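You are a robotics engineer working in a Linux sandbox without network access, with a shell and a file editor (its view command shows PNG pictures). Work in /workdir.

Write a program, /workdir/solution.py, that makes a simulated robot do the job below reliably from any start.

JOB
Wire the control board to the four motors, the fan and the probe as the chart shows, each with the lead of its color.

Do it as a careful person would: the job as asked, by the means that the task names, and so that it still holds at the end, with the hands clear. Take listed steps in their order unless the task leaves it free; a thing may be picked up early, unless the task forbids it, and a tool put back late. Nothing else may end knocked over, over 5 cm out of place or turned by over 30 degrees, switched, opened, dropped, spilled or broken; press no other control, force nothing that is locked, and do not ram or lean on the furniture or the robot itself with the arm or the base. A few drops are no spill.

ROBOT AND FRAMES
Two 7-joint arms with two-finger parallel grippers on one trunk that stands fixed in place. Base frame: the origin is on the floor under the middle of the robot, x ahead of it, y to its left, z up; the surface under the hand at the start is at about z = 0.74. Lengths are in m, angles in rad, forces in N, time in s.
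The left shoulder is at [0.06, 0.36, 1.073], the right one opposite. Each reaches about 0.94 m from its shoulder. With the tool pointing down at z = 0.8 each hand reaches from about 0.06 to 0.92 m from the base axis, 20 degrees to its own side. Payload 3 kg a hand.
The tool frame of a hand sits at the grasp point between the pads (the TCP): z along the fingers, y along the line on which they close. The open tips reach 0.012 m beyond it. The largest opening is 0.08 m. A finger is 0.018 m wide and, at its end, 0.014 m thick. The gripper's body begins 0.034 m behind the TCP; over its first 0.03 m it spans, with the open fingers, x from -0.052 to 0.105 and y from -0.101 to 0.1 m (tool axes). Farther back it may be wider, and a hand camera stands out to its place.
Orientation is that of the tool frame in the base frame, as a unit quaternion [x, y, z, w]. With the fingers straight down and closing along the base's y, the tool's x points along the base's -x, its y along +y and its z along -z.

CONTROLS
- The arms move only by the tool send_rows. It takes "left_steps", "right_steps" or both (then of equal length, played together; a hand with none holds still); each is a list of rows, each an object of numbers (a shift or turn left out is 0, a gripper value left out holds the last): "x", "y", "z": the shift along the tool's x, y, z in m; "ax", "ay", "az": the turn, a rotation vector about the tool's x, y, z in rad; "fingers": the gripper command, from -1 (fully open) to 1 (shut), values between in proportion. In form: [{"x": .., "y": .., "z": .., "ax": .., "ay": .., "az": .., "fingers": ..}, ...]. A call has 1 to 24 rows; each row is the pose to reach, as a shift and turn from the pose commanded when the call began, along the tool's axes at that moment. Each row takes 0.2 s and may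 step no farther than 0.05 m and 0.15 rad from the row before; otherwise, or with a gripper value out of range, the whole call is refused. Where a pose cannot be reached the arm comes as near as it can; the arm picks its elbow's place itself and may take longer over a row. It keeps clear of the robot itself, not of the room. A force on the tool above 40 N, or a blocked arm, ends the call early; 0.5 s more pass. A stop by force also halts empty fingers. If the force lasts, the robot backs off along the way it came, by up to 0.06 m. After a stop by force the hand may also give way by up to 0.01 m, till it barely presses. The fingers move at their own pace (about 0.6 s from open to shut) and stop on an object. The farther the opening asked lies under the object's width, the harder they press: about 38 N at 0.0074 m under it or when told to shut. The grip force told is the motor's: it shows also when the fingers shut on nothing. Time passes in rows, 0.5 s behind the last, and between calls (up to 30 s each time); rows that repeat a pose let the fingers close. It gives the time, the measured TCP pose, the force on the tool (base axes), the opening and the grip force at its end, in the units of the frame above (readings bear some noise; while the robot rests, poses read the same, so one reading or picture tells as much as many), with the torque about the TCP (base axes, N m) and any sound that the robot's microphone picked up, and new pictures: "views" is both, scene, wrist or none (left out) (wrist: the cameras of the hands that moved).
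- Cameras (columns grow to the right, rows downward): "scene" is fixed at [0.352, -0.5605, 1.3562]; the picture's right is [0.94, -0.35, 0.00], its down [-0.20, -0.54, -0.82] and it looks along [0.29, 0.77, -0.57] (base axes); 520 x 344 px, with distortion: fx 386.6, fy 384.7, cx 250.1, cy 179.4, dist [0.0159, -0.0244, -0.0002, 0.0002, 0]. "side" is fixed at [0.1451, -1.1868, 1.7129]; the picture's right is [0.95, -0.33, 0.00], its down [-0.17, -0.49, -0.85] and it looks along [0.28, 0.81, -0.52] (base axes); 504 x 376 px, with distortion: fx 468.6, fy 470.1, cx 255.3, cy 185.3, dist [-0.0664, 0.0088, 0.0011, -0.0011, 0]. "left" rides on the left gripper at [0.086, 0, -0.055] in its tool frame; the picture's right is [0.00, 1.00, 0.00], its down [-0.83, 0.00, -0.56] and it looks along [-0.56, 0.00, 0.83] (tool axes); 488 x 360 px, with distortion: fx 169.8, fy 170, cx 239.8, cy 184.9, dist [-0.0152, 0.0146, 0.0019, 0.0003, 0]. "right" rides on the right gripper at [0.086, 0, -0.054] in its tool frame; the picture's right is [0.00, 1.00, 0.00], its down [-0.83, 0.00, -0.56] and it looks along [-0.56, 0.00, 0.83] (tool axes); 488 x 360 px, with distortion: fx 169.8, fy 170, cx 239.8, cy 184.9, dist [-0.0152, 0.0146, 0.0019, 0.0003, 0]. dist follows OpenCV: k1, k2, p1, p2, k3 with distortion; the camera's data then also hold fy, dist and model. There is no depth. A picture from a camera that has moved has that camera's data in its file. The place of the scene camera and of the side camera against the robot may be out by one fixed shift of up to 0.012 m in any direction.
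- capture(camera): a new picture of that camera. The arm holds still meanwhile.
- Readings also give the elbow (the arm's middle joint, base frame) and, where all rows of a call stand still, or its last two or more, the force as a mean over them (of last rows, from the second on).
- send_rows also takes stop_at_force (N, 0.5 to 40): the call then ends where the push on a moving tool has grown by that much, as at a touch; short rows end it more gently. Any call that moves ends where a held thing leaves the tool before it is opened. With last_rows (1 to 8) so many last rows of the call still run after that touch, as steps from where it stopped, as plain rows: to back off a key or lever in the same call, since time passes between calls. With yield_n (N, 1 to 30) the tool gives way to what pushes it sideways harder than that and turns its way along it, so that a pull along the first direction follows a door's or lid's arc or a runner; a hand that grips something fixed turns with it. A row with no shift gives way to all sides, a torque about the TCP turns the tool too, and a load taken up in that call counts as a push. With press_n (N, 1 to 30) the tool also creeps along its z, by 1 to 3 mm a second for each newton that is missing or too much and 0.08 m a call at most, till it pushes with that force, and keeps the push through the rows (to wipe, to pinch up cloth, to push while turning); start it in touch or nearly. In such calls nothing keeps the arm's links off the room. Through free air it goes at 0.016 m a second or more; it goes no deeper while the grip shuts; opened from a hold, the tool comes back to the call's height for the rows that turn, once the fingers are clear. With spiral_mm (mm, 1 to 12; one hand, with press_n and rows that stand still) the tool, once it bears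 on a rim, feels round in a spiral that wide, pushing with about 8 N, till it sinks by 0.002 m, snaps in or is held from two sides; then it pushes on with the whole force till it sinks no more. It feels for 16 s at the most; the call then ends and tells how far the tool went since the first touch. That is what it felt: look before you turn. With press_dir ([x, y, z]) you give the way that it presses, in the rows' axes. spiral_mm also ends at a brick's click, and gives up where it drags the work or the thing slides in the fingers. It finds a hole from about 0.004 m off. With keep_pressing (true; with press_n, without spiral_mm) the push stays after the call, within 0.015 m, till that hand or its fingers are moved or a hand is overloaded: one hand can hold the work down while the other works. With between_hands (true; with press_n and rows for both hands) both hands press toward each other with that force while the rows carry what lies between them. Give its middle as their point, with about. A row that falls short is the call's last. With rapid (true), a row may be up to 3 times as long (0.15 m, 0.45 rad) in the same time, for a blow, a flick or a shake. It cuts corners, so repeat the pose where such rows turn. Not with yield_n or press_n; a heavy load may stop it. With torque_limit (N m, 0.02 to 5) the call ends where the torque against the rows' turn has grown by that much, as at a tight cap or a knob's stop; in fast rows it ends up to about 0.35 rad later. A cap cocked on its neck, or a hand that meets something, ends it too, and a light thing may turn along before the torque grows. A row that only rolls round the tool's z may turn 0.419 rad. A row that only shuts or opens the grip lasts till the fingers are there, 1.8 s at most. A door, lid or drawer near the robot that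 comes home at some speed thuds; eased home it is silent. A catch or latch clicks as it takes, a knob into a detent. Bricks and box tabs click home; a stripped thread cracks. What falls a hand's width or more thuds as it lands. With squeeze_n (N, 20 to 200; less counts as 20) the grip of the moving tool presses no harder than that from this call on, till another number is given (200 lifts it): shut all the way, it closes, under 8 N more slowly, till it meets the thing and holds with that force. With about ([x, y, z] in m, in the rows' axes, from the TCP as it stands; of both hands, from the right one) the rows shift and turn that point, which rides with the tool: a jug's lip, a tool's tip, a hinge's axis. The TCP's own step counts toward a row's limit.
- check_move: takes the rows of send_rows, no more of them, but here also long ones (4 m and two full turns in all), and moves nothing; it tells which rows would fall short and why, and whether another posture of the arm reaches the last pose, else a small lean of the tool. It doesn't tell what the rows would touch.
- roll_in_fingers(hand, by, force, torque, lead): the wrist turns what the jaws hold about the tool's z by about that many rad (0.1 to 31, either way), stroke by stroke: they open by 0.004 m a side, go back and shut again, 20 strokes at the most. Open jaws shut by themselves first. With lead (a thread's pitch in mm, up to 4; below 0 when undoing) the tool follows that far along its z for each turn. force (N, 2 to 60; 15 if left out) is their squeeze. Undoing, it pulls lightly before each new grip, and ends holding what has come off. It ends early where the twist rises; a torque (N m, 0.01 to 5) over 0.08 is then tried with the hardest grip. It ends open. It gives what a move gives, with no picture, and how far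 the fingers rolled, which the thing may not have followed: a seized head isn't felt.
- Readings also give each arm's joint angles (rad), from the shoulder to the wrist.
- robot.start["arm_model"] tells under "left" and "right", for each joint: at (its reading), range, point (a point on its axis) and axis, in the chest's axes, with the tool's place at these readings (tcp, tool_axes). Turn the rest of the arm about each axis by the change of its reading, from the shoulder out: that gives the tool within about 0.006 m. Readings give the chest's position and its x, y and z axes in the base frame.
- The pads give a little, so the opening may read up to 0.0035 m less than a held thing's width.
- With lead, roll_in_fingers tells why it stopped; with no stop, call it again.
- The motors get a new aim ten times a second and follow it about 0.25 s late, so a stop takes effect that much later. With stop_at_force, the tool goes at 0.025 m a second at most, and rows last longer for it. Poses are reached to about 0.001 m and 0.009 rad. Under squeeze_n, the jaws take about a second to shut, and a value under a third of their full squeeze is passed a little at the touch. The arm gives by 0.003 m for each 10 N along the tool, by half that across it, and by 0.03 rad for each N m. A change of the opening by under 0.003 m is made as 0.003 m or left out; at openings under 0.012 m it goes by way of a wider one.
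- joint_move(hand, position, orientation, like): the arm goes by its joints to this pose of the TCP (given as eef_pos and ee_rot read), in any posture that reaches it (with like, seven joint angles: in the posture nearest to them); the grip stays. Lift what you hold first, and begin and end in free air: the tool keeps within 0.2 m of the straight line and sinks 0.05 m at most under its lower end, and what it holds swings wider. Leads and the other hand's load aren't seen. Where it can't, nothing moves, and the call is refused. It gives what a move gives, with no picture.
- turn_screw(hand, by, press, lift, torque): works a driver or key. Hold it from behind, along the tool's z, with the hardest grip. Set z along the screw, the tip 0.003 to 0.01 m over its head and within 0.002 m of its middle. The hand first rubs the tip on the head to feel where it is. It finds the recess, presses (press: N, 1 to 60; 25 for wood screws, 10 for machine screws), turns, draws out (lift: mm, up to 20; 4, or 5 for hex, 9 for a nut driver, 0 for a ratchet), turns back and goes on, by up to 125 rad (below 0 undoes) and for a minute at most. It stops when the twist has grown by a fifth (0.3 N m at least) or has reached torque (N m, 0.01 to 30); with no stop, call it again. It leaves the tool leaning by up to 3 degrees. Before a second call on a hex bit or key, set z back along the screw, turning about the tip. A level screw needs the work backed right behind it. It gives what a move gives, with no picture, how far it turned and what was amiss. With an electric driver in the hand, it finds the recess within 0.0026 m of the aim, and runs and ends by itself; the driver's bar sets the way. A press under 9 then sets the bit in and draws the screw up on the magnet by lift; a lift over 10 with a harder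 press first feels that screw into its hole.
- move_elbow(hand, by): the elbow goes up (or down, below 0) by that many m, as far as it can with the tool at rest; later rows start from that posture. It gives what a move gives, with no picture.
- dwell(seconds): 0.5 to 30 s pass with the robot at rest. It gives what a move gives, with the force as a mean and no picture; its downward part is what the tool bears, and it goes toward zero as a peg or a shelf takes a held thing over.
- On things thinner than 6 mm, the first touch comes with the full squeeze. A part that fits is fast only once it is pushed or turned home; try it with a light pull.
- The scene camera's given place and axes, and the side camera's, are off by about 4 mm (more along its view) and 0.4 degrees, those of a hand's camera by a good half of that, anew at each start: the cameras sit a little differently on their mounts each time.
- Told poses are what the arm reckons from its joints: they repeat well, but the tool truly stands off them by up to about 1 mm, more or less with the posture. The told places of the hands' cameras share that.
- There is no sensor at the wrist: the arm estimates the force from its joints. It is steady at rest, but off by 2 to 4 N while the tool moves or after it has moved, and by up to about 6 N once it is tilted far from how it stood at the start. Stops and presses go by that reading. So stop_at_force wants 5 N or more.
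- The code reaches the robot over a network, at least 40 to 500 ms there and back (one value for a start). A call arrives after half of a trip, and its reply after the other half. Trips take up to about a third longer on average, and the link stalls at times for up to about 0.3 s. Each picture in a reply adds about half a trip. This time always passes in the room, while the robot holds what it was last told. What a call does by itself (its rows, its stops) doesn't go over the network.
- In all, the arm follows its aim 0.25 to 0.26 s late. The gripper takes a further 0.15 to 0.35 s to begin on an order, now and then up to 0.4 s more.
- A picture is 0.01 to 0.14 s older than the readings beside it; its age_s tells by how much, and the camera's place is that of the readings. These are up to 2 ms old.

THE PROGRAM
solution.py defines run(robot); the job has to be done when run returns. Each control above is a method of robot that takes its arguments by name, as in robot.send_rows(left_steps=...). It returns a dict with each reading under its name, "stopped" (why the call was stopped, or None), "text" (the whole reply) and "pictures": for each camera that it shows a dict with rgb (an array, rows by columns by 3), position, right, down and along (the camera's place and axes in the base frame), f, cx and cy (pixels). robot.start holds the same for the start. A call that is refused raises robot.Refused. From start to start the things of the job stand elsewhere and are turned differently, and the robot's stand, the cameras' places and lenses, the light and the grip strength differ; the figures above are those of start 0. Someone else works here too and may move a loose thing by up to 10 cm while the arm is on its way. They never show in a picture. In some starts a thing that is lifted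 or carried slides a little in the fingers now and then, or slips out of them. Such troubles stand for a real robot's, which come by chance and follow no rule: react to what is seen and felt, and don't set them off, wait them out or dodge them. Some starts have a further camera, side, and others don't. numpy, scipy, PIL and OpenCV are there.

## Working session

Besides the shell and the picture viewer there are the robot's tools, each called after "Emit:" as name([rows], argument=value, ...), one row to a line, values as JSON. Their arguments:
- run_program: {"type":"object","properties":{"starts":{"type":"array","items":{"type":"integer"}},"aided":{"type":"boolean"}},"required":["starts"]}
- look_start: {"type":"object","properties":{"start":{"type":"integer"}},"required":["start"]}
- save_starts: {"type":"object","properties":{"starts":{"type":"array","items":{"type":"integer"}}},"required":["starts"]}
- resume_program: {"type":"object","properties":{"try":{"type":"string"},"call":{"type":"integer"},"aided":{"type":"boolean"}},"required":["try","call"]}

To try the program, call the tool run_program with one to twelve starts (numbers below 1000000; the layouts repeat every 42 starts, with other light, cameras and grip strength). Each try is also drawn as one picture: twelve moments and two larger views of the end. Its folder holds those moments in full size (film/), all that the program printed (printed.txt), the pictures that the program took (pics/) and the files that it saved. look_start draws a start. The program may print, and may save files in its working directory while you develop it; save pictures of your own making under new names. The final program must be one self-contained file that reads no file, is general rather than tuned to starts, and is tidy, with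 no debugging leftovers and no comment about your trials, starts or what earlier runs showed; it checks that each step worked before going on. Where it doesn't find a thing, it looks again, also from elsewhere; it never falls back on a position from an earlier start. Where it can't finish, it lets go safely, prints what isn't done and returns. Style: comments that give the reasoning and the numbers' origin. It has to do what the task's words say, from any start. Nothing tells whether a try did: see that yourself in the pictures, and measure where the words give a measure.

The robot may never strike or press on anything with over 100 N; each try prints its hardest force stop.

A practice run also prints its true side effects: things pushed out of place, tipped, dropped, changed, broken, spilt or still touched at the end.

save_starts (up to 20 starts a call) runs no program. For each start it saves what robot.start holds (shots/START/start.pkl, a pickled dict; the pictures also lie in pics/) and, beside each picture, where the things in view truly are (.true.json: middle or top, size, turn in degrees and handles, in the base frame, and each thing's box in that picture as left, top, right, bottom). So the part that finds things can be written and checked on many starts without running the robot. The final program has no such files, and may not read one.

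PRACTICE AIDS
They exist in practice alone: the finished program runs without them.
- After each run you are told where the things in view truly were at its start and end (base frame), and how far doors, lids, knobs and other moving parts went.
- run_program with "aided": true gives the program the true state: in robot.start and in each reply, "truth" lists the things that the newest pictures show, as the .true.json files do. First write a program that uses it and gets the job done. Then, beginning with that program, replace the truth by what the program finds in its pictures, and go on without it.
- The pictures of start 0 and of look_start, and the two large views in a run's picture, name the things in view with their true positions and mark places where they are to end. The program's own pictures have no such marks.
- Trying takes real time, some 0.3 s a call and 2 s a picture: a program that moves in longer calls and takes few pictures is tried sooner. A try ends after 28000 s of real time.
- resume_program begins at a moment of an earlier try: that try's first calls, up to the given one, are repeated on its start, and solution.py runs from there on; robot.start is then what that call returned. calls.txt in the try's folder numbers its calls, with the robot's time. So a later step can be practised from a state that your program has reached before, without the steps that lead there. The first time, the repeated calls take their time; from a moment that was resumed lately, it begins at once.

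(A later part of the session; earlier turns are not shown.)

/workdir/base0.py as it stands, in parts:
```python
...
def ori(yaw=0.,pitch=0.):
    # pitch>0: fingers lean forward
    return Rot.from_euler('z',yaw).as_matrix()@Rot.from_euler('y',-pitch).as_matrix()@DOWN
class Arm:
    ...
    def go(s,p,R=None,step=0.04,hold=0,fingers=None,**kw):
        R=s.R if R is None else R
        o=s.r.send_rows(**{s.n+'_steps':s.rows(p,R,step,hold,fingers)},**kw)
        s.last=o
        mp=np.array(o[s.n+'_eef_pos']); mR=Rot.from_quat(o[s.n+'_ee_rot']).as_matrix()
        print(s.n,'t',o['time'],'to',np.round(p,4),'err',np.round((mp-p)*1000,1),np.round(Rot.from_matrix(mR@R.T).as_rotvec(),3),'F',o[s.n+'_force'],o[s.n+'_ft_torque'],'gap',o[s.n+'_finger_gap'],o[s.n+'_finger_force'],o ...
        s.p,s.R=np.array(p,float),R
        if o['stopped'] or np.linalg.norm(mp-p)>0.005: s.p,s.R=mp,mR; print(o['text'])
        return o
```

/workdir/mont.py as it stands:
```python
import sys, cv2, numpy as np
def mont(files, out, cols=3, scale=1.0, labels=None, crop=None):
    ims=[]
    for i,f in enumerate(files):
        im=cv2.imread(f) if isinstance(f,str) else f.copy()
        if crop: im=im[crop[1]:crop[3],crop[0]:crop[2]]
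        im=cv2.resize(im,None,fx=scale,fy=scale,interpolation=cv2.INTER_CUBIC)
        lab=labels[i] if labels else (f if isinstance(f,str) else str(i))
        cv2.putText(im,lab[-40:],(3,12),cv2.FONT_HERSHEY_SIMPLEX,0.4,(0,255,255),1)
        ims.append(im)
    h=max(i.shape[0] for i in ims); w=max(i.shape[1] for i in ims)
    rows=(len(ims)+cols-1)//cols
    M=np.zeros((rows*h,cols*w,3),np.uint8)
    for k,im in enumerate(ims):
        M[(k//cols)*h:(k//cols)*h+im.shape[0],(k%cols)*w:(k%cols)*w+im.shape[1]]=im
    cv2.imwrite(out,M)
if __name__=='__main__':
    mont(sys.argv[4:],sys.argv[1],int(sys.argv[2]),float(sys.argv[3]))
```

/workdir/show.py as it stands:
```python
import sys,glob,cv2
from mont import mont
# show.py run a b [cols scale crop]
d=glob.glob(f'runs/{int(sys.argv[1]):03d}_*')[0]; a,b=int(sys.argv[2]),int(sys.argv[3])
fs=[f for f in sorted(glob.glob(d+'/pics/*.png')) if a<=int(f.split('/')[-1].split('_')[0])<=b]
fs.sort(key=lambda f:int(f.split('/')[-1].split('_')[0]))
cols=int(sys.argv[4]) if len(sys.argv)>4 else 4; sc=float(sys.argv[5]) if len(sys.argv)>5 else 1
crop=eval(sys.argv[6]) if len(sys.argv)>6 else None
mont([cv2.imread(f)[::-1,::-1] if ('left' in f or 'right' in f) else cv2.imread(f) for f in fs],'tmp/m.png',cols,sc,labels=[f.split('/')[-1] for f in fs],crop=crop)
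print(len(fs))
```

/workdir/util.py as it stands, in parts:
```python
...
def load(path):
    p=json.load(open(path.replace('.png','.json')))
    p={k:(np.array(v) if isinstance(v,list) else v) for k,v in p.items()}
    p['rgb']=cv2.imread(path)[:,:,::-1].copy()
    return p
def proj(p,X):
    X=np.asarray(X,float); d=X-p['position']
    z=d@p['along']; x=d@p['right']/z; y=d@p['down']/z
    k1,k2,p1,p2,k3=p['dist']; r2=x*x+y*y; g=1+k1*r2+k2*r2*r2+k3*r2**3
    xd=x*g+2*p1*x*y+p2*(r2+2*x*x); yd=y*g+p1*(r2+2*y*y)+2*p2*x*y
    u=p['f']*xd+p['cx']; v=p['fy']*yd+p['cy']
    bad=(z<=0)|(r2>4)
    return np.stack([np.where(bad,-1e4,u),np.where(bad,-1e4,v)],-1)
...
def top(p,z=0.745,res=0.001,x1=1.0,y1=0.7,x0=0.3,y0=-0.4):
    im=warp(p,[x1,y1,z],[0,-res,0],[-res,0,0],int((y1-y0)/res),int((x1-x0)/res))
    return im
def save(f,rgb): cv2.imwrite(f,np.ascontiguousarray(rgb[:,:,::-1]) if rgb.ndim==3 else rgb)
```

View /workdir/tmp/m.png

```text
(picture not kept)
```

```bash
cd /workdir; python3 - <<'EOF'
from util import *
import itertools
def box(im,p,c,yaw,x0,x1,w,h,Z,o,col):
    a=np.array([np.cos(yaw),np.sin(yaw),0]); b=np.array([-a[1],a[0],0])
    V=list(itertools.product([x0,x1],[-w/2,w/2],[-h/2,h/2]))
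    uv=(proj(p,[c+a*x+b*y+[0,0,z] for x,y,z in V])-o+0.5)*Z-0.5
    for i in range(8):
        for j in range(i):
            if bin(i^j).count('1')==1: cv2.line(im,tuple(np.round(uv[i]).astype(int)),tuple(np.round(uv[j]).astype(int)),col,1)
out=[]
for f in ['004_start0/pics/002_left','004_start0/pics/004_left','003_start0/pics/012_left','003_start0/pics/016_left','003_start0/pics/021_left','003_start0/pics/005_left']:
    p=load('runs/'+f+'.png'); c=np.array([0.639,0.369,0.747]); Z=6
    o=np.clip(np.round(proj(p,c)-50).astype(int),0,None)
    im=cv2.resize(np.clip(p['rgb'][o[1]:o[1]+100,o[0]:o[0]+100]*1.3,0,255).astype(np.uint8),None,fx=Z,fy=Z,interpolation=cv2.INTER_CUBIC)
    box(im,p,c,np.radians(14),-0.0185,0.0095,0.016,0.014,Z,o,(255,255,0)); box(im,p,c,np.radians(14),0.0095,0.0185,0.011,0.008,Z,o,(0,255,0))
    out.append(im[::-1,::-1])
save('tmp/m.png',np.vstack([np.hstack(out[:3]),np.hstack(out[3:])]))
EOF
cat runs/004_start0/pics/004_left.json; cat runs/004_start0/pics/013_left.json
```

```text
{"position": [0.5488, 0.3468, 0.8077], "right": [-0.2401, 0.9707, -0.0004], "down": [0.8027, 0.1988, 0.5623], "along": [0.5459, 0.1347, -0.8269], "f": 169.8, "cx": 239.8, "cy": 184.9, "fy": 170.0, "dist": [-0.0152, 0.0146, 0.0019, 0.0003, 0], "model": "radial", "age_s": 0.043}{"position": [0.6472, 0.2703, 0.827], "right": [-0.003, 1.0, -0.0001], "down": [0.8274, 0.0026, 0.5617], "along": [0.5617, 0.0016, -0.8274], "f": 169.8, "cx": 239.8, "cy": 184.9, "fy": 170.0, "dist": [-0.0152, 0.0146, 0.0019, 0.0003, 0], "model": "radial", "age_s": 0.044}
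```

View /workdir/tmp/m.png

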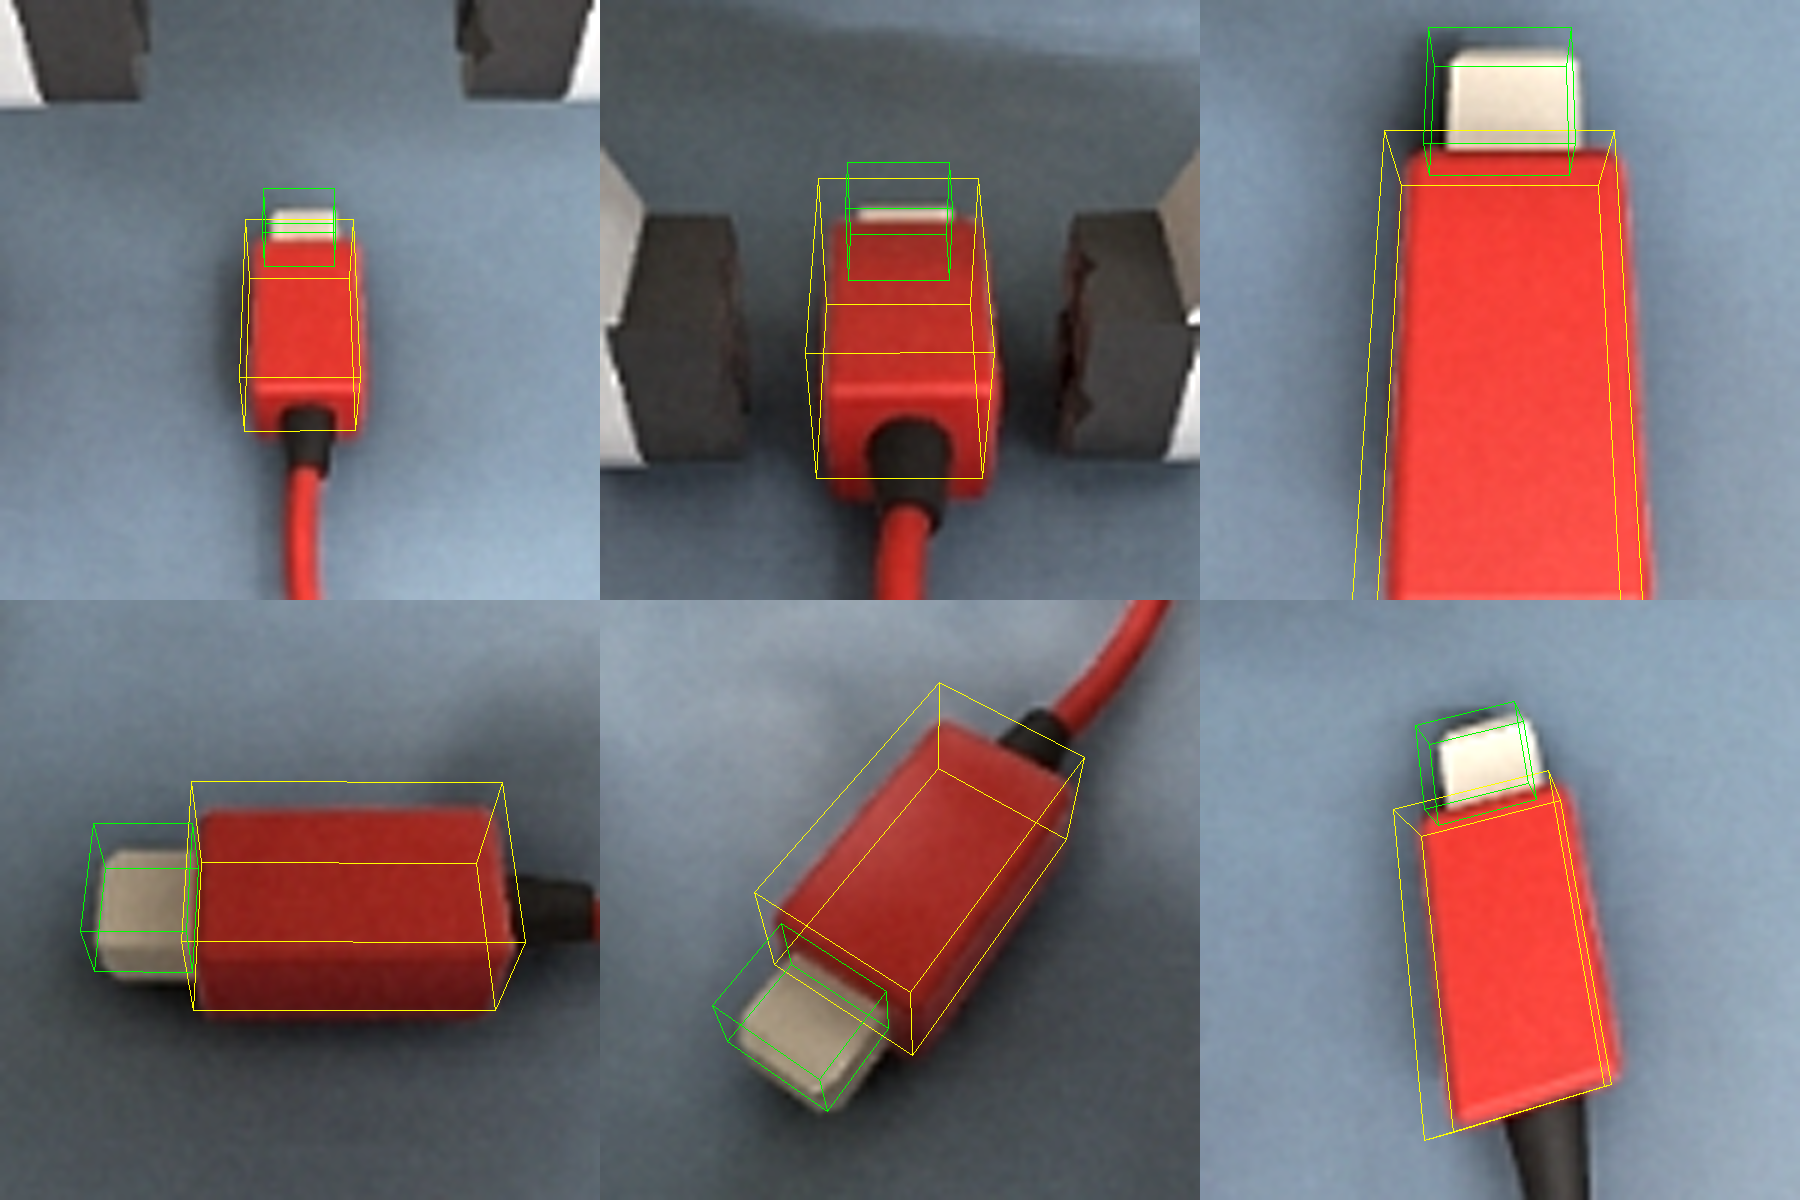

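```bash
cd /workdir
sed -i "s/        if o\['stopped'\] or np.linalg.norm(mp-p)>0.005: s.p,s.R=mp,mR; print(o\['text'\])/        if 'now the measured' in o['text']: s.p,s.R=mp,mR\n        s.mp=mp/" base0.py
cat >> base0.py <<'EOF'
def gap(g): return 1-g/0.04
def extra(o):
    e=[l for l in o['text'].split('\n') if not l.startswith(('left_','right_','chest','time','left joints','stops so far','stopped in'))]
    if e: print('   ',e)
EOF
cat base0.py > solution.py; cat >> solution.py <<'EOF'
def run(robot):
    L=Arm(robot,'left'); R=Arm(robot,'right')
    R.go([0.5,-0.3,1.0])
    c,ty=[0.639,0.369],0.27
    yaw=np.radians(14); a=np.array([np.cos(yaw),np.sin(yaw),0])
    g=np.r_[c,0.7535]-0.007*a
    L.go(g+[0,0,0.06],ori(yaw),hold=1,fingers=gap(0.032))
    L.go(g,step=0.015,hold=1)
    L.go(g,fingers=1,hold=1)
    L.go(g+[0,0,0.04],step=0.015,hold=1)
    t=np.array([0.7585-0.0255,ty,0.7765])
    L.go(t+[-0.02,0,0.02],ori(),step=0.02,hold=1)
    L.go(t+[-0.02,0,0],step=0.02,hold=1,views='wrist')
    for dy,dz in [(0,z) for z in [-3,-2,-1,0,1,2,3]]+[(y,0) for y in [-3,-2,-1,1,2,3]]:
        q=t+[0,dy/1000,dz/1000]
        L.go(q+[-0.003,0,0],ori(),step=0.003,hold=1); a=L.mp
        o=L.go(q+[0.003,0,0],step=0.001,hold=2,views='wrist' if (dy,dz)==(0,0) else 'none'); extra(o)
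        print('RES',dy,dz,'pre',np.round((a-t)*1000,1),'at',np.round((L.mp-t)*1000,1),o.get('left_mean force'))
        o=L.go(q+[-0.003,0,0],step=0.002,hold=0); extra(o)
    L.go(t+[-0.003,0,0],ori(),step=0.003,hold=1)
    for d in np.arange(0.002,0.0171,0.001):
        o=L.go(t+[d,0,0],hold=2); extra(o); print('RES',round(d*1000),np.round((L.mp-t)*1000,1),o.get('left_mean force'))
        if o['left_force'][0]<-28: break
    robot.capture(camera='left')
    L.go(L.mp,hold=1)
    o=L.go(L.p,fingers=gap(0.023),hold=1,views='wrist'); extra(o)
    o=L.go(L.p+[0,0,0.04],step=0.01,hold=1,views='wrist'); extra(o)
    print('\n'*2000)
EOF
python3 - <<'EOF'
import json,glob,numpy as np
for s in range(40):
    T={}
    for f in glob.glob(f'/workdir/shots/{s}/pics/*.true.json'):
        for t in json.load(open(f))['things']:
            if 'plug' in t['name']: T[tuple(t['centre'])]=t
    C=np.array(list(T)); print(s,C.min(0),C.max(0),set(tuple(t['size']) for t in T.values()),sorted(set(t['tilt'] for t in T.values())),min(t['yaw'] for t in T.values())+90,max(t['yaw'] for t in T.values())+90)
EOF
```

```text
0 [ 0.594 -0.189  0.747] [0.702 0.555 0.747] {(0.016, 0.014, 0.037)} [90] -24.0 29.0
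1 [ 0.631 -0.13   0.747] [0.743 0.612 0.747] {(0.016, 0.014, 0.037)} [90] -40.0 17.0
2 [ 0.632 -0.153  0.747] [0.722 0.581 0.747] {(0.016, 0.014, 0.037)} [88, 90] -13.0 15.0
3 [ 0.643 -0.137  0.747] [0.704 0.578 0.747] {(0.016, 0.014, 0.037)} [89, 90] -31.0 24.0
4 [ 0.668 -0.159  0.747] [0.737 0.527 0.747] {(0.016, 0.014, 0.037)} [88, 89, 90] -19.0 15.0
5 [ 0.673 -0.208  0.747] [0.771 0.546 0.747] {(0.016, 0.014, 0.037)} [90] -27.0 3.0
6 [ 0.645 -0.196  0.747] [0.727 0.585 0.747] {(0.016, 0.014, 0.037)} [88, 89, 90] -32.0 24.0
7 [ 0.623 -0.194  0.747] [0.744 0.552 0.747] {(0.016, 0.014, 0.037)} [88, 90] -11.0 26.0
8 [ 0.697 -0.276  0.747] [0.763 0.55  0.747] {(0.016, 0.014, 0.037)} [88, 90] -33.0 19.0
9 [ 0.593 -0.163  0.747] [0.703 0.473 0.747] {(0.016, 0.014, 0.037)} [89, 90] -32.0 13.0
10 [ 0.613 -0.208  0.747] [0.719 0.564 0.747] {(0.016, 0.014, 0.037)} [89, 90] -27.0 22.0
11 [ 0.618 -0.274  0.747] [0.769 0.497 0.747] {(0.016, 0.014, 0.037)} [90] -22.0 21.0
12 [ 0.553 -0.178  0.747] [0.702 0.513 0.747] {(0.016, 0.014, 0.037)} [89, 90] -35.0 21.0
13 [ 0.624 -0.264  0.747] [0.769 0.465 0.747] {(0.016, 0.014, 0.037)} [90] -23.0 36.0
14 [ 0.572 -0.185  0.747] [0.683 0.542 0.747] {(0.016, 0.014, 0.037)} [88, 90] -20.0 33.0
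15 [ 0.56  -0.208  0.747] [0.758 0.6   0.747] {(0.016, 0.014, 0.037)} [90] -27.0 33.0
16 [ 0.623 -0.243  0.747] [0.714 0.567 0.747] {(0.016, 0.014, 0.037)} [89, 90] -30.0 16.0
17 [ 0.582 -0.166  0.747] [0.713 0.547 0.747] {(0.016, 0.014, 0.037)} [90] -34.0 27.0
18 [ 0.674 -0.126  0.747] [0.759 0.633 0.747] {(0.016, 0.014, 0.037)} [90] -33.0 30.0
19 [ 0.707 -0.12   0.747] [0.776 0.622 0.747] {(0.016, 0.014, 0.037)} [90] -32.0 3.0
20 [ 0.581 -0.107  0.747] [0.716 0.551 0.747] {(0.016, 0.014, 0.037)} [90] 14.0 38.0
21 [ 0.579 -0.168  0.747] [0.689 0.542 0.747] {(0.016, 0.014, 0.037)} [88, 89, 90] -33.0 29.0
22 [ 0.641 -0.23   0.747] [0.759 0.559 0.747] {(0.016, 0.014, 0.037)} [90] -23.0 -8.0
23 [ 0.624 -0.151  0.747] [0.759 0.576 0.747] {(0.016, 0.014, 0.037)} [90] -10.0 25.0
24 [ 0.63  -0.249  0.747] [0.754 0.519 0.747] {(0.016, 0.014, 0.037)} [88, 89, 90] -32.0 33.0
25 [ 0.632 -0.109  0.747] [0.749 0.579 0.747] {(0.016, 0.014, 0.037)} [89, 90] -36.0 10.0
26 [ 0.54  -0.135  0.747] [0.699 0.585 0.747] {(0.016, 0.014, 0.037)} [89, 90] -32.0 32.0
27 [ 0.586 -0.28   0.747] [0.727 0.481 0.747] {(0.016, 0.014, 0.037)} [90] -38.0 11.0
28 [ 0.593 -0.244  0.747] [0.689 0.48  0.747] {(0.016, 0.014, 0.037)} [90] -22.0 32.0
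29 [ 0.644 -0.298  0.747] [0.759 0.488 0.747] {(0.016, 0.014, 0.037)} [90] -15.0 24.0
30 [ 0.698 -0.301  0.747] [0.773 0.509 0.747] {(0.016, 0.014, 0.037)} [88, 90] -13.0 28.0
31 [ 0.622 -0.25   0.747] [0.724 0.555 0.747] {(0.016, 0.014, 0.037)} [90] -33.0 33.0
32 [ 0.601 -0.325  0.747] [0.719 0.413 0.747] {(0.016, 0.014, 0.037)} [88, 89, 90] -34.0 10.0
33 [ 0.663 -0.197  0.747] [0.747 0.537 0.747] {(0.016, 0.014, 0.037)} [90] -40.0 33.0
34 [ 0.691 -0.213  0.747] [0.761 0.564 0.747] {(0.016, 0.014, 0.037)} [88, 90] -8.0 15.0
35 [ 0.633 -0.219  0.747] [0.725 0.497 0.747] {(0.016, 0.014, 0.037)} [88, 90] -18.0 24.0
36 [ 0.636 -0.225  0.747] [0.765 0.543 0.747] {(0.016, 0.014, 0.037)} [89, 90] -11.0 31.0
37 [ 0.579 -0.248  0.747] [0.696 0.485 0.747] {(0.016, 0.014, 0.037)} [90] -28.0 9.0
38 [ 0.686 -0.158  0.747] [0.76  0.602 0.747] {(0.016, 0.014, 0.037)} [90] -38.0 34.0
39 [ 0.624 -0.227  0.747] [0.725 0.583 0.747] {(0.016, 0.014, 0.037)} [88, 89, 90] -24.0 24.0
```

Emit:
run_program(starts=[0], aided=true)

```text
start 0: the program ran to its end; ended at 99 s after 67 calls; force stops 0; side effects: none; picture: runs/005_start0/film.png
truly, at the start (base frame, m): red lead middle [0.51, 0.367, 0.743]; red plug middle [0.639, 0.369, 0.747], turned -76.0 degrees; red plug middle [0.625, 0.427, 0.747], turned -76.0 degrees; yellow lead middle [0.472, 0.539, 0.742]; yellow plug middle [0.594, 0.495, 0.747], turned -96.0 degrees; yellow plug middle [0.6, 0.555, 0.747], turned -96.0 degrees; green lead middle [0.516, 0.151, 0.743]; green plug middle [0.641, 0.186, 0.747], turned -61.0 degrees; green plug middle [0.612, 0.239, 0.747], turned -61.0 degrees; blue lead middle [0.582, 0.196, 0.748]; blue plug middle [0.702, 0.161, 0.747], turned -114.0 degrees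; blue plug middle [0.677, 0.106, 0.747], turned -114.0 degrees; orange lead middle [0.544, -0.172, 0.743]; orange plug middle [0.666, -0.129, 0.747], turned -84.0 degrees; orange plug middle [0.672, -0.189, 0.747], turned -84.0 degrees; white lead middle [0.479, 0.049, 0.744]
truly, at the end (base frame, m): red lead middle [0.58, 0.297, 0.751]; red plug middle [0.749, 0.27, 0.77], turned -90.0 degrees; red plug middle [0.627, 0.431, 0.747], turned -48.0 degrees; yellow lead middle [0.472, 0.539, 0.742]; yellow plug middle [0.594, 0.495, 0.747], turned -96.0 degrees; yellow plug middle [0.6, 0.555, 0.747], turned -96.0 degrees; green lead middle [0.516, 0.151, 0.743]; green plug middle [0.641, 0.186, 0.747], turned -61.0 degrees; green plug middle [0.612, 0.239, 0.747], turned -61.0 degrees; blue lead middle [0.582, 0.196, 0.748]; blue plug middle [0.702, 0.161, 0.747], turned -114.0 degrees; blue plug middle [0.677, 0.106, 0.747], turned -114.0 degrees; orange lead middle [0.544, -0.172, 0.743]; orange plug middle [0.666, -0.129, 0.747], turned -84.0 degrees; orange plug middle [0.672, -0.189, 0.747], turned -84.0 degrees; white lead middle [0.479, 0.049, 0.744]
09, -0.04] gap 0.0154 37.7 None
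RES 17 [ 9.6 -0.1  0.3] [-25.18, 0.57, 7.78]
left t 96.2 to [0.7426 0.2699 0.7768] err [ 0.   0.  -0.1] [-0.002  0.     0.   ] F [-0.8, -2.7, -0.2] [0.01, 0.09, -0.01] gap 0.0154 37.9 None
left t 97.6 to [0.7426 0.2699 0.7768] err [ 0.5  0.6 -0.2] [-0.002  0.     0.   ] F [1.4, 0.6, 0.4] [-0.08, 0.14, 0.01] gap 0.0234 0.1 None
left t 99.4 to [0.7426 0.2699 0.8168] err [0.5 0.8 0.4] [-0.002  0.     0.   ] F [2.0, 0.4, -0.3] [-0.1, 0.14, -0.08] gap 0.0234 0.0 None
```

```bash
cd /workdir; grep -E "^RES|^    \[" runs/005_start0/printed.txt | cut -c1-200
```

```text
RES 0 -3 pre [-2.9  0.7 -2.8] at [ 0.5  0.6 -3.3] [-11.88, -0.06, 4.47]
RES 0 -2 pre [-2.5  0.3 -2.6] at [ 0.8  0.5 -2.1] [-8.52, 1.15, 5.06]
RES 0 -1 pre [-2.9  0.7 -0.5] at [ 2.7 -0.2  0. ] [-3.29, 1.16, 3.14]
RES 0 0 pre [-2.2  0.6 -0.1] at [ 2.4 -0.3  0.2] [-3.53, -1.34, 1.85]
RES 0 1 pre [-2.4  0.2  1.4] at [ 2.4 -0.3  0.1] [-1.92, -1.76, 1.2]
RES 0 2 pre [-2.8  0.6  2.1] at [ 2.1 -0.4  0.5] [-1.3, 0.25, -0.25]
RES 0 3 pre [-2.9  0.1  3.5] at [0.6 0.6 3. ] [-4.73, 0.58, 4.12]
RES -3 0 pre [-2.7 -2.8  0. ] at [ 2.4 -0.8  0.4] [-0.69, 4.29, 3.1]
RES -2 0 pre [-2.6 -2.2  0.2] at [ 2.3 -0.4  0.3] [-3.61, 3.43, 3.75]
RES -1 0 pre [-2.4 -0.3  0.1] at [ 2.1 -0.4  0.4] [-1.52, 1.36, 2.82]
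RES 1 0 pre [-2.7  1.2  0. ] at [ 2.2 -0.3  0.4] [-2.43, -0.79, 2.62]
RES 2 0 pre [-2.4  2.6  0.4] at [ 0.8  2.3 -0.4] [-6.68, -0.56, 3.32]
RES 3 0 pre [-2.2  3.8 -0.4] at [ 0.8  3.5 -0.3] [-7.07, 2.2, 4.0]
RES 2 [ 1.9 -0.3  0.3] [-2.0, 0.2, 3.01]
RES 3 [ 2.3 -0.3  0.3] [-2.86, -1.2, 2.86]
RES 4 [ 2.5 -0.3  0.4] [-3.53, -1.28, 3.03]
RES 5 [ 3.  -0.3  0.5] [-5.51, -0.21, 3.82]
RES 6 [ 4.3 -0.4  0.4] [-7.98, -0.86, 4.39]
RES 7 [ 4.3 -0.4  0.4] [-8.01, -0.86, 4.46]
RES 8 [ 4.8 -0.4  0.4] [-10.64, -1.23, 4.77]
RES 9 [ 5.2 -0.5  0.4] [-12.04, -1.86, 4.54]
RES 10 [ 5.4 -0.5  0.5] [-13.39, -1.73, 4.86]
RES 11 [ 7.8 -0.3  0.4] [-11.16, -2.49, 2.94]
    ['heard: snap']
RES 12 [ 8.9 -0.4  0.5] [-11.13, -1.12, 3.6]
RES 13 [ 9.6 -0.1  0.3] [-11.44, -0.7, 3.49]
RES 14 [ 9.6 -0.1  0.3] [-14.09, -0.47, 4.39]
RES 15 [ 9.6 -0.1  0.3] [-18.49, -1.07, 5.69]
RES 16 [ 9.6 -0.1  0.3] [-21.78, -0.27, 6.71]
RES 17 [ 9.6 -0.1  0.3] [-25.18, 0.57, 7.78]
```

```bash
cd /workdir
python3 - <<'EOF'
from util import *
out=[]
for s in range(40):
    acc=0; 
    for c in ['scene','side','left','right']:
        p=load(f'shots/{s}/pics/000_{c}.png'); im=top(p,z=0.793,res=0.002,x1=1.1).astype(float)+5
        g=(im[...,1]>1.35*im[...,0])&(im[...,1]>1.15*im[...,2]); acc=acc+g
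    m=cv2.morphologyEx((acc>=2).astype(np.uint8),cv2.MORPH_CLOSE,np.ones((9,9)))
    n,l,st,ce=cv2.connectedComponentsWithStats(m); k=1+st[1:,4].argmax()
    (u,v),(w,h),a=cv2.minAreaRect(np.argwhere(l==k)[:,::-1].astype(np.float32))
    if w<h: w,h,a=h,w,a-90
    x,y=1.1-v*.002,0.7-u*.002
    yaw=np.radians(-a); n=np.array([np.cos(yaw),np.sin(yaw)]); t=np.array([-n[1],n[0]])
    S=np.array([.315,.245,.175,.09,.054,.018,-.018,-.054,-.09,-.175,-.245,-.315])
    P=np.array([x,y])-(0.04+0.017)*n+S[:,None]*t
    r=np.minimum(np.linalg.norm(P-[.06,.36],axis=1),np.linalg.norm(P-[.06,-.36],axis=1))
    print(s,f'{x:.3f} {y:.3f} {w*2:.0f}x{h*2:.0f} yaw {-a:.1f} maxreach {r.max():.3f}',end=' | ' if s%2==0 else '\n')
EOF
```

```text
0 0.802 0.181 226x76 yaw 0.0 maxreach 0.771 | 1 0.855 0.232 220x74 yaw -0.0 maxreach 0.816
2 0.807 0.185 222x74 yaw -0.0 maxreach 0.774 | 3 0.804 0.237 226x76 yaw -0.0 maxreach 0.772
4 0.852 0.180 217x75 yaw 1.4 maxreach 0.820 | 5 0.859 0.183 222x82 yaw -0.0 maxreach 0.821
6 0.803 0.233 226x78 yaw -0.0 maxreach 0.769 | 7 0.855 0.184 220x74 yaw 0.0 maxreach 0.817
8 0.857 0.129 218x74 yaw -0.0 maxreach 0.807 | 9 0.803 0.186 228x74 yaw 0.0 maxreach 0.770
10 0.807 0.179 222x78 yaw -0.0 maxreach 0.776 | 11 0.852 0.130 216x72 yaw -0.0 maxreach 0.802
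12 0.805 0.179 218x70 yaw -0.0 maxreach 0.775 | 13 0.855 0.133 218x74 yaw -0.0 maxreach 0.804
14 0.802 0.180 220x72 yaw -0.0 maxreach 0.772 | 15 0.808 0.228 220x80 yaw -0.0 maxreach 0.771
16 0.801 0.178 216x73 yaw 0.7 maxreach 0.774 | 17 0.805 0.183 230x74 yaw -0.0 maxreach 0.773
18 0.861 0.230 220x72 yaw 0.6 maxreach 0.822 | 19 0.852 0.232 221x71 yaw -0.7 maxreach 0.810
20 0.803 0.228 221x76 yaw -0.8 maxreach 0.765 | 21 0.801 0.182 220x82 yaw -0.0 maxreach 0.770
22 0.851 0.131 218x74 yaw -0.0 maxreach 0.800 | 23 0.801 0.132 224x74 yaw -0.0 maxreach 0.754
24 0.854 0.133 218x76 yaw -0.0 maxreach 0.803 | 25 0.853 0.236 220x78 yaw 0.0 maxreach 0.815
26 0.809 0.226 224x74 yaw -0.0 maxreach 0.771 | 27 0.803 0.136 220x74 yaw -0.0 maxreach 0.757
28 0.800 0.129 218x72 yaw -0.0 maxreach 0.755 | 29 0.850 0.132 220x76 yaw -0.0 maxreach 0.799
30 0.849 0.131 222x75 yaw 0.6 maxreach 0.800 | 31 0.804 0.181 226x76 yaw -0.0 maxreach 0.773
32 0.807 0.084 220x74 yaw -0.0 maxreach 0.776 | 33 0.854 0.178 220x72 yaw -0.0 maxreach 0.819
34 0.859 0.129 218x69 yaw -0.8 maxreach 0.807 | 35 0.855 0.129 218x70 yaw -0.0 maxreach 0.805
36 0.854 0.126 225x73 yaw 1.5 maxreach 0.808 | 37 0.808 0.135 230x76 yaw -0.0 maxreach 0.761
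38 0.857 0.184 220x74 yaw -0.0 maxreach 0.819 | 39 0.800 0.175 214x76 yaw -0.0 maxreach 0.772
```

```bash
cd /workdir
python3 - <<'EOF'
from util import *
from mont import mont
ims=[];lab=[]
for s in [0,1,3,7,10,14,16,23,31,36]:
    for c in ['left','right']:
        im=cv2.imread(f'shots/{s}/pics/000_{c}.png'); ims.append(np.hstack([im[215:300,115:190],im[215:300,290:365]])); lab.append(f'{s}{c}')
mont(ims,'tmp/m.png',4,3.2,labels=lab)
for s in range(6):
    d=pickle.load(open(f'shots/{s}/start.pkl','rb'))
    from scipy.spatial.transform import Rotation as Rot
    for c in ['left','right']:
        p=d['pictures'][c]; R=Rot.from_quat(d[c+'_ee_rot']).as_matrix()
        print(np.round(R.T@(p['position']-d[c+'_eef_pos']),4),np.round(R.T@p['along'],4),np.round(R.T@p['right'],4),p['cx'],p['cy'],p['dist'])
EOF
```

```text
[ 0.0857  0.0002 -0.0542] [-5.622e-01  5.000e-04  8.270e-01] [9.e-04 1.e+00 0.e+00] 239.8 184.9 [-0.0152  0.0146  0.0019  0.0003  0.    ]
[ 0.0857 -0.0007 -0.054 ] [-5.626e-01  8.000e-04  8.267e-01] [ 1.4e-03  1.0e+00 -1.0e-04] 239.8 184.9 [-0.0152  0.0146  0.0019  0.0003  0.    ]
[ 0.0856 -0.0002 -0.0543] [-0.5624  0.      0.8269] [-6.e-04  1.e+00 -4.e-04] 239.8 184.9 [-0.0152  0.0146  0.0019  0.0003  0.    ]
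[ 0.0852  0.0007 -0.0541] [-5.620e-01 -6.000e-04  8.272e-01] [-8.e-04  1.e+00  3.e-04] 239.8 184.9 [-0.0152  0.0146  0.0019  0.0003  0.    ]
[ 0.0857 -0.0001 -0.0544] [-5.622e-01  4.000e-04  8.270e-01] [1.e-03 1.e+00 2.e-04] 239.8 184.9 [-0.0152  0.0146  0.0019  0.0003  0.    ]
[ 0.0854  0.0005 -0.0539] [-5.626e-01 -1.000e-04  8.267e-01] [8.e-04 1.e+00 5.e-04] 239.8 184.9 [-0.0152  0.0146  0.0019  0.0003  0.    ]
[ 0.0861 -0.0002 -0.0544] [-5.620e-01  2.000e-04  8.272e-01] [-1.1e-03  1.0e+00 -9.0e-04] 239.8 184.9 [-0.0152  0.0146  0.0019  0.0003  0.    ]
[ 0.0851 -0.0001 -0.0543] [-5.617e-01 -4.000e-04  8.273e-01] [-6.e-04  1.e+00  2.e-04] 239.8 184.9 [-0.0152  0.0146  0.0019  0.0003  0.    ]
[ 0.0856  0.     -0.0543] [-5.632e-01 -1.000e-04  8.264e-01] [5.e-04 1.e+00 3.e-04] 239.8 184.9 [-0.0152  0.0146  0.0019  0.0003  0.    ]
[ 0.0855  0.0008 -0.0539] [-5.642e-01 -3.000e-04  8.257e-01] [9.e-04 1.e+00 9.e-04] 239.8 184.9 [-0.0152  0.0146  0.0019  0.0003  0.    ]
[ 0.0853  0.0001 -0.0545] [-5.610e-01 -2.000e-04  8.278e-01] [-5.e-04  1.e+00 -0.e+00] 239.8 184.9 [-0.0152  0.0146  0.0019  0.0003  0.    ]
[ 0.0864  0.0002 -0.0543] [-5.619e-01 -3.000e-04  8.272e-01] [-1.5e-03  1.0e+00 -7.0e-04] 239.8 184.9 [-0.0152  0.0146  0.0019  0.0003  0.    ]
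```

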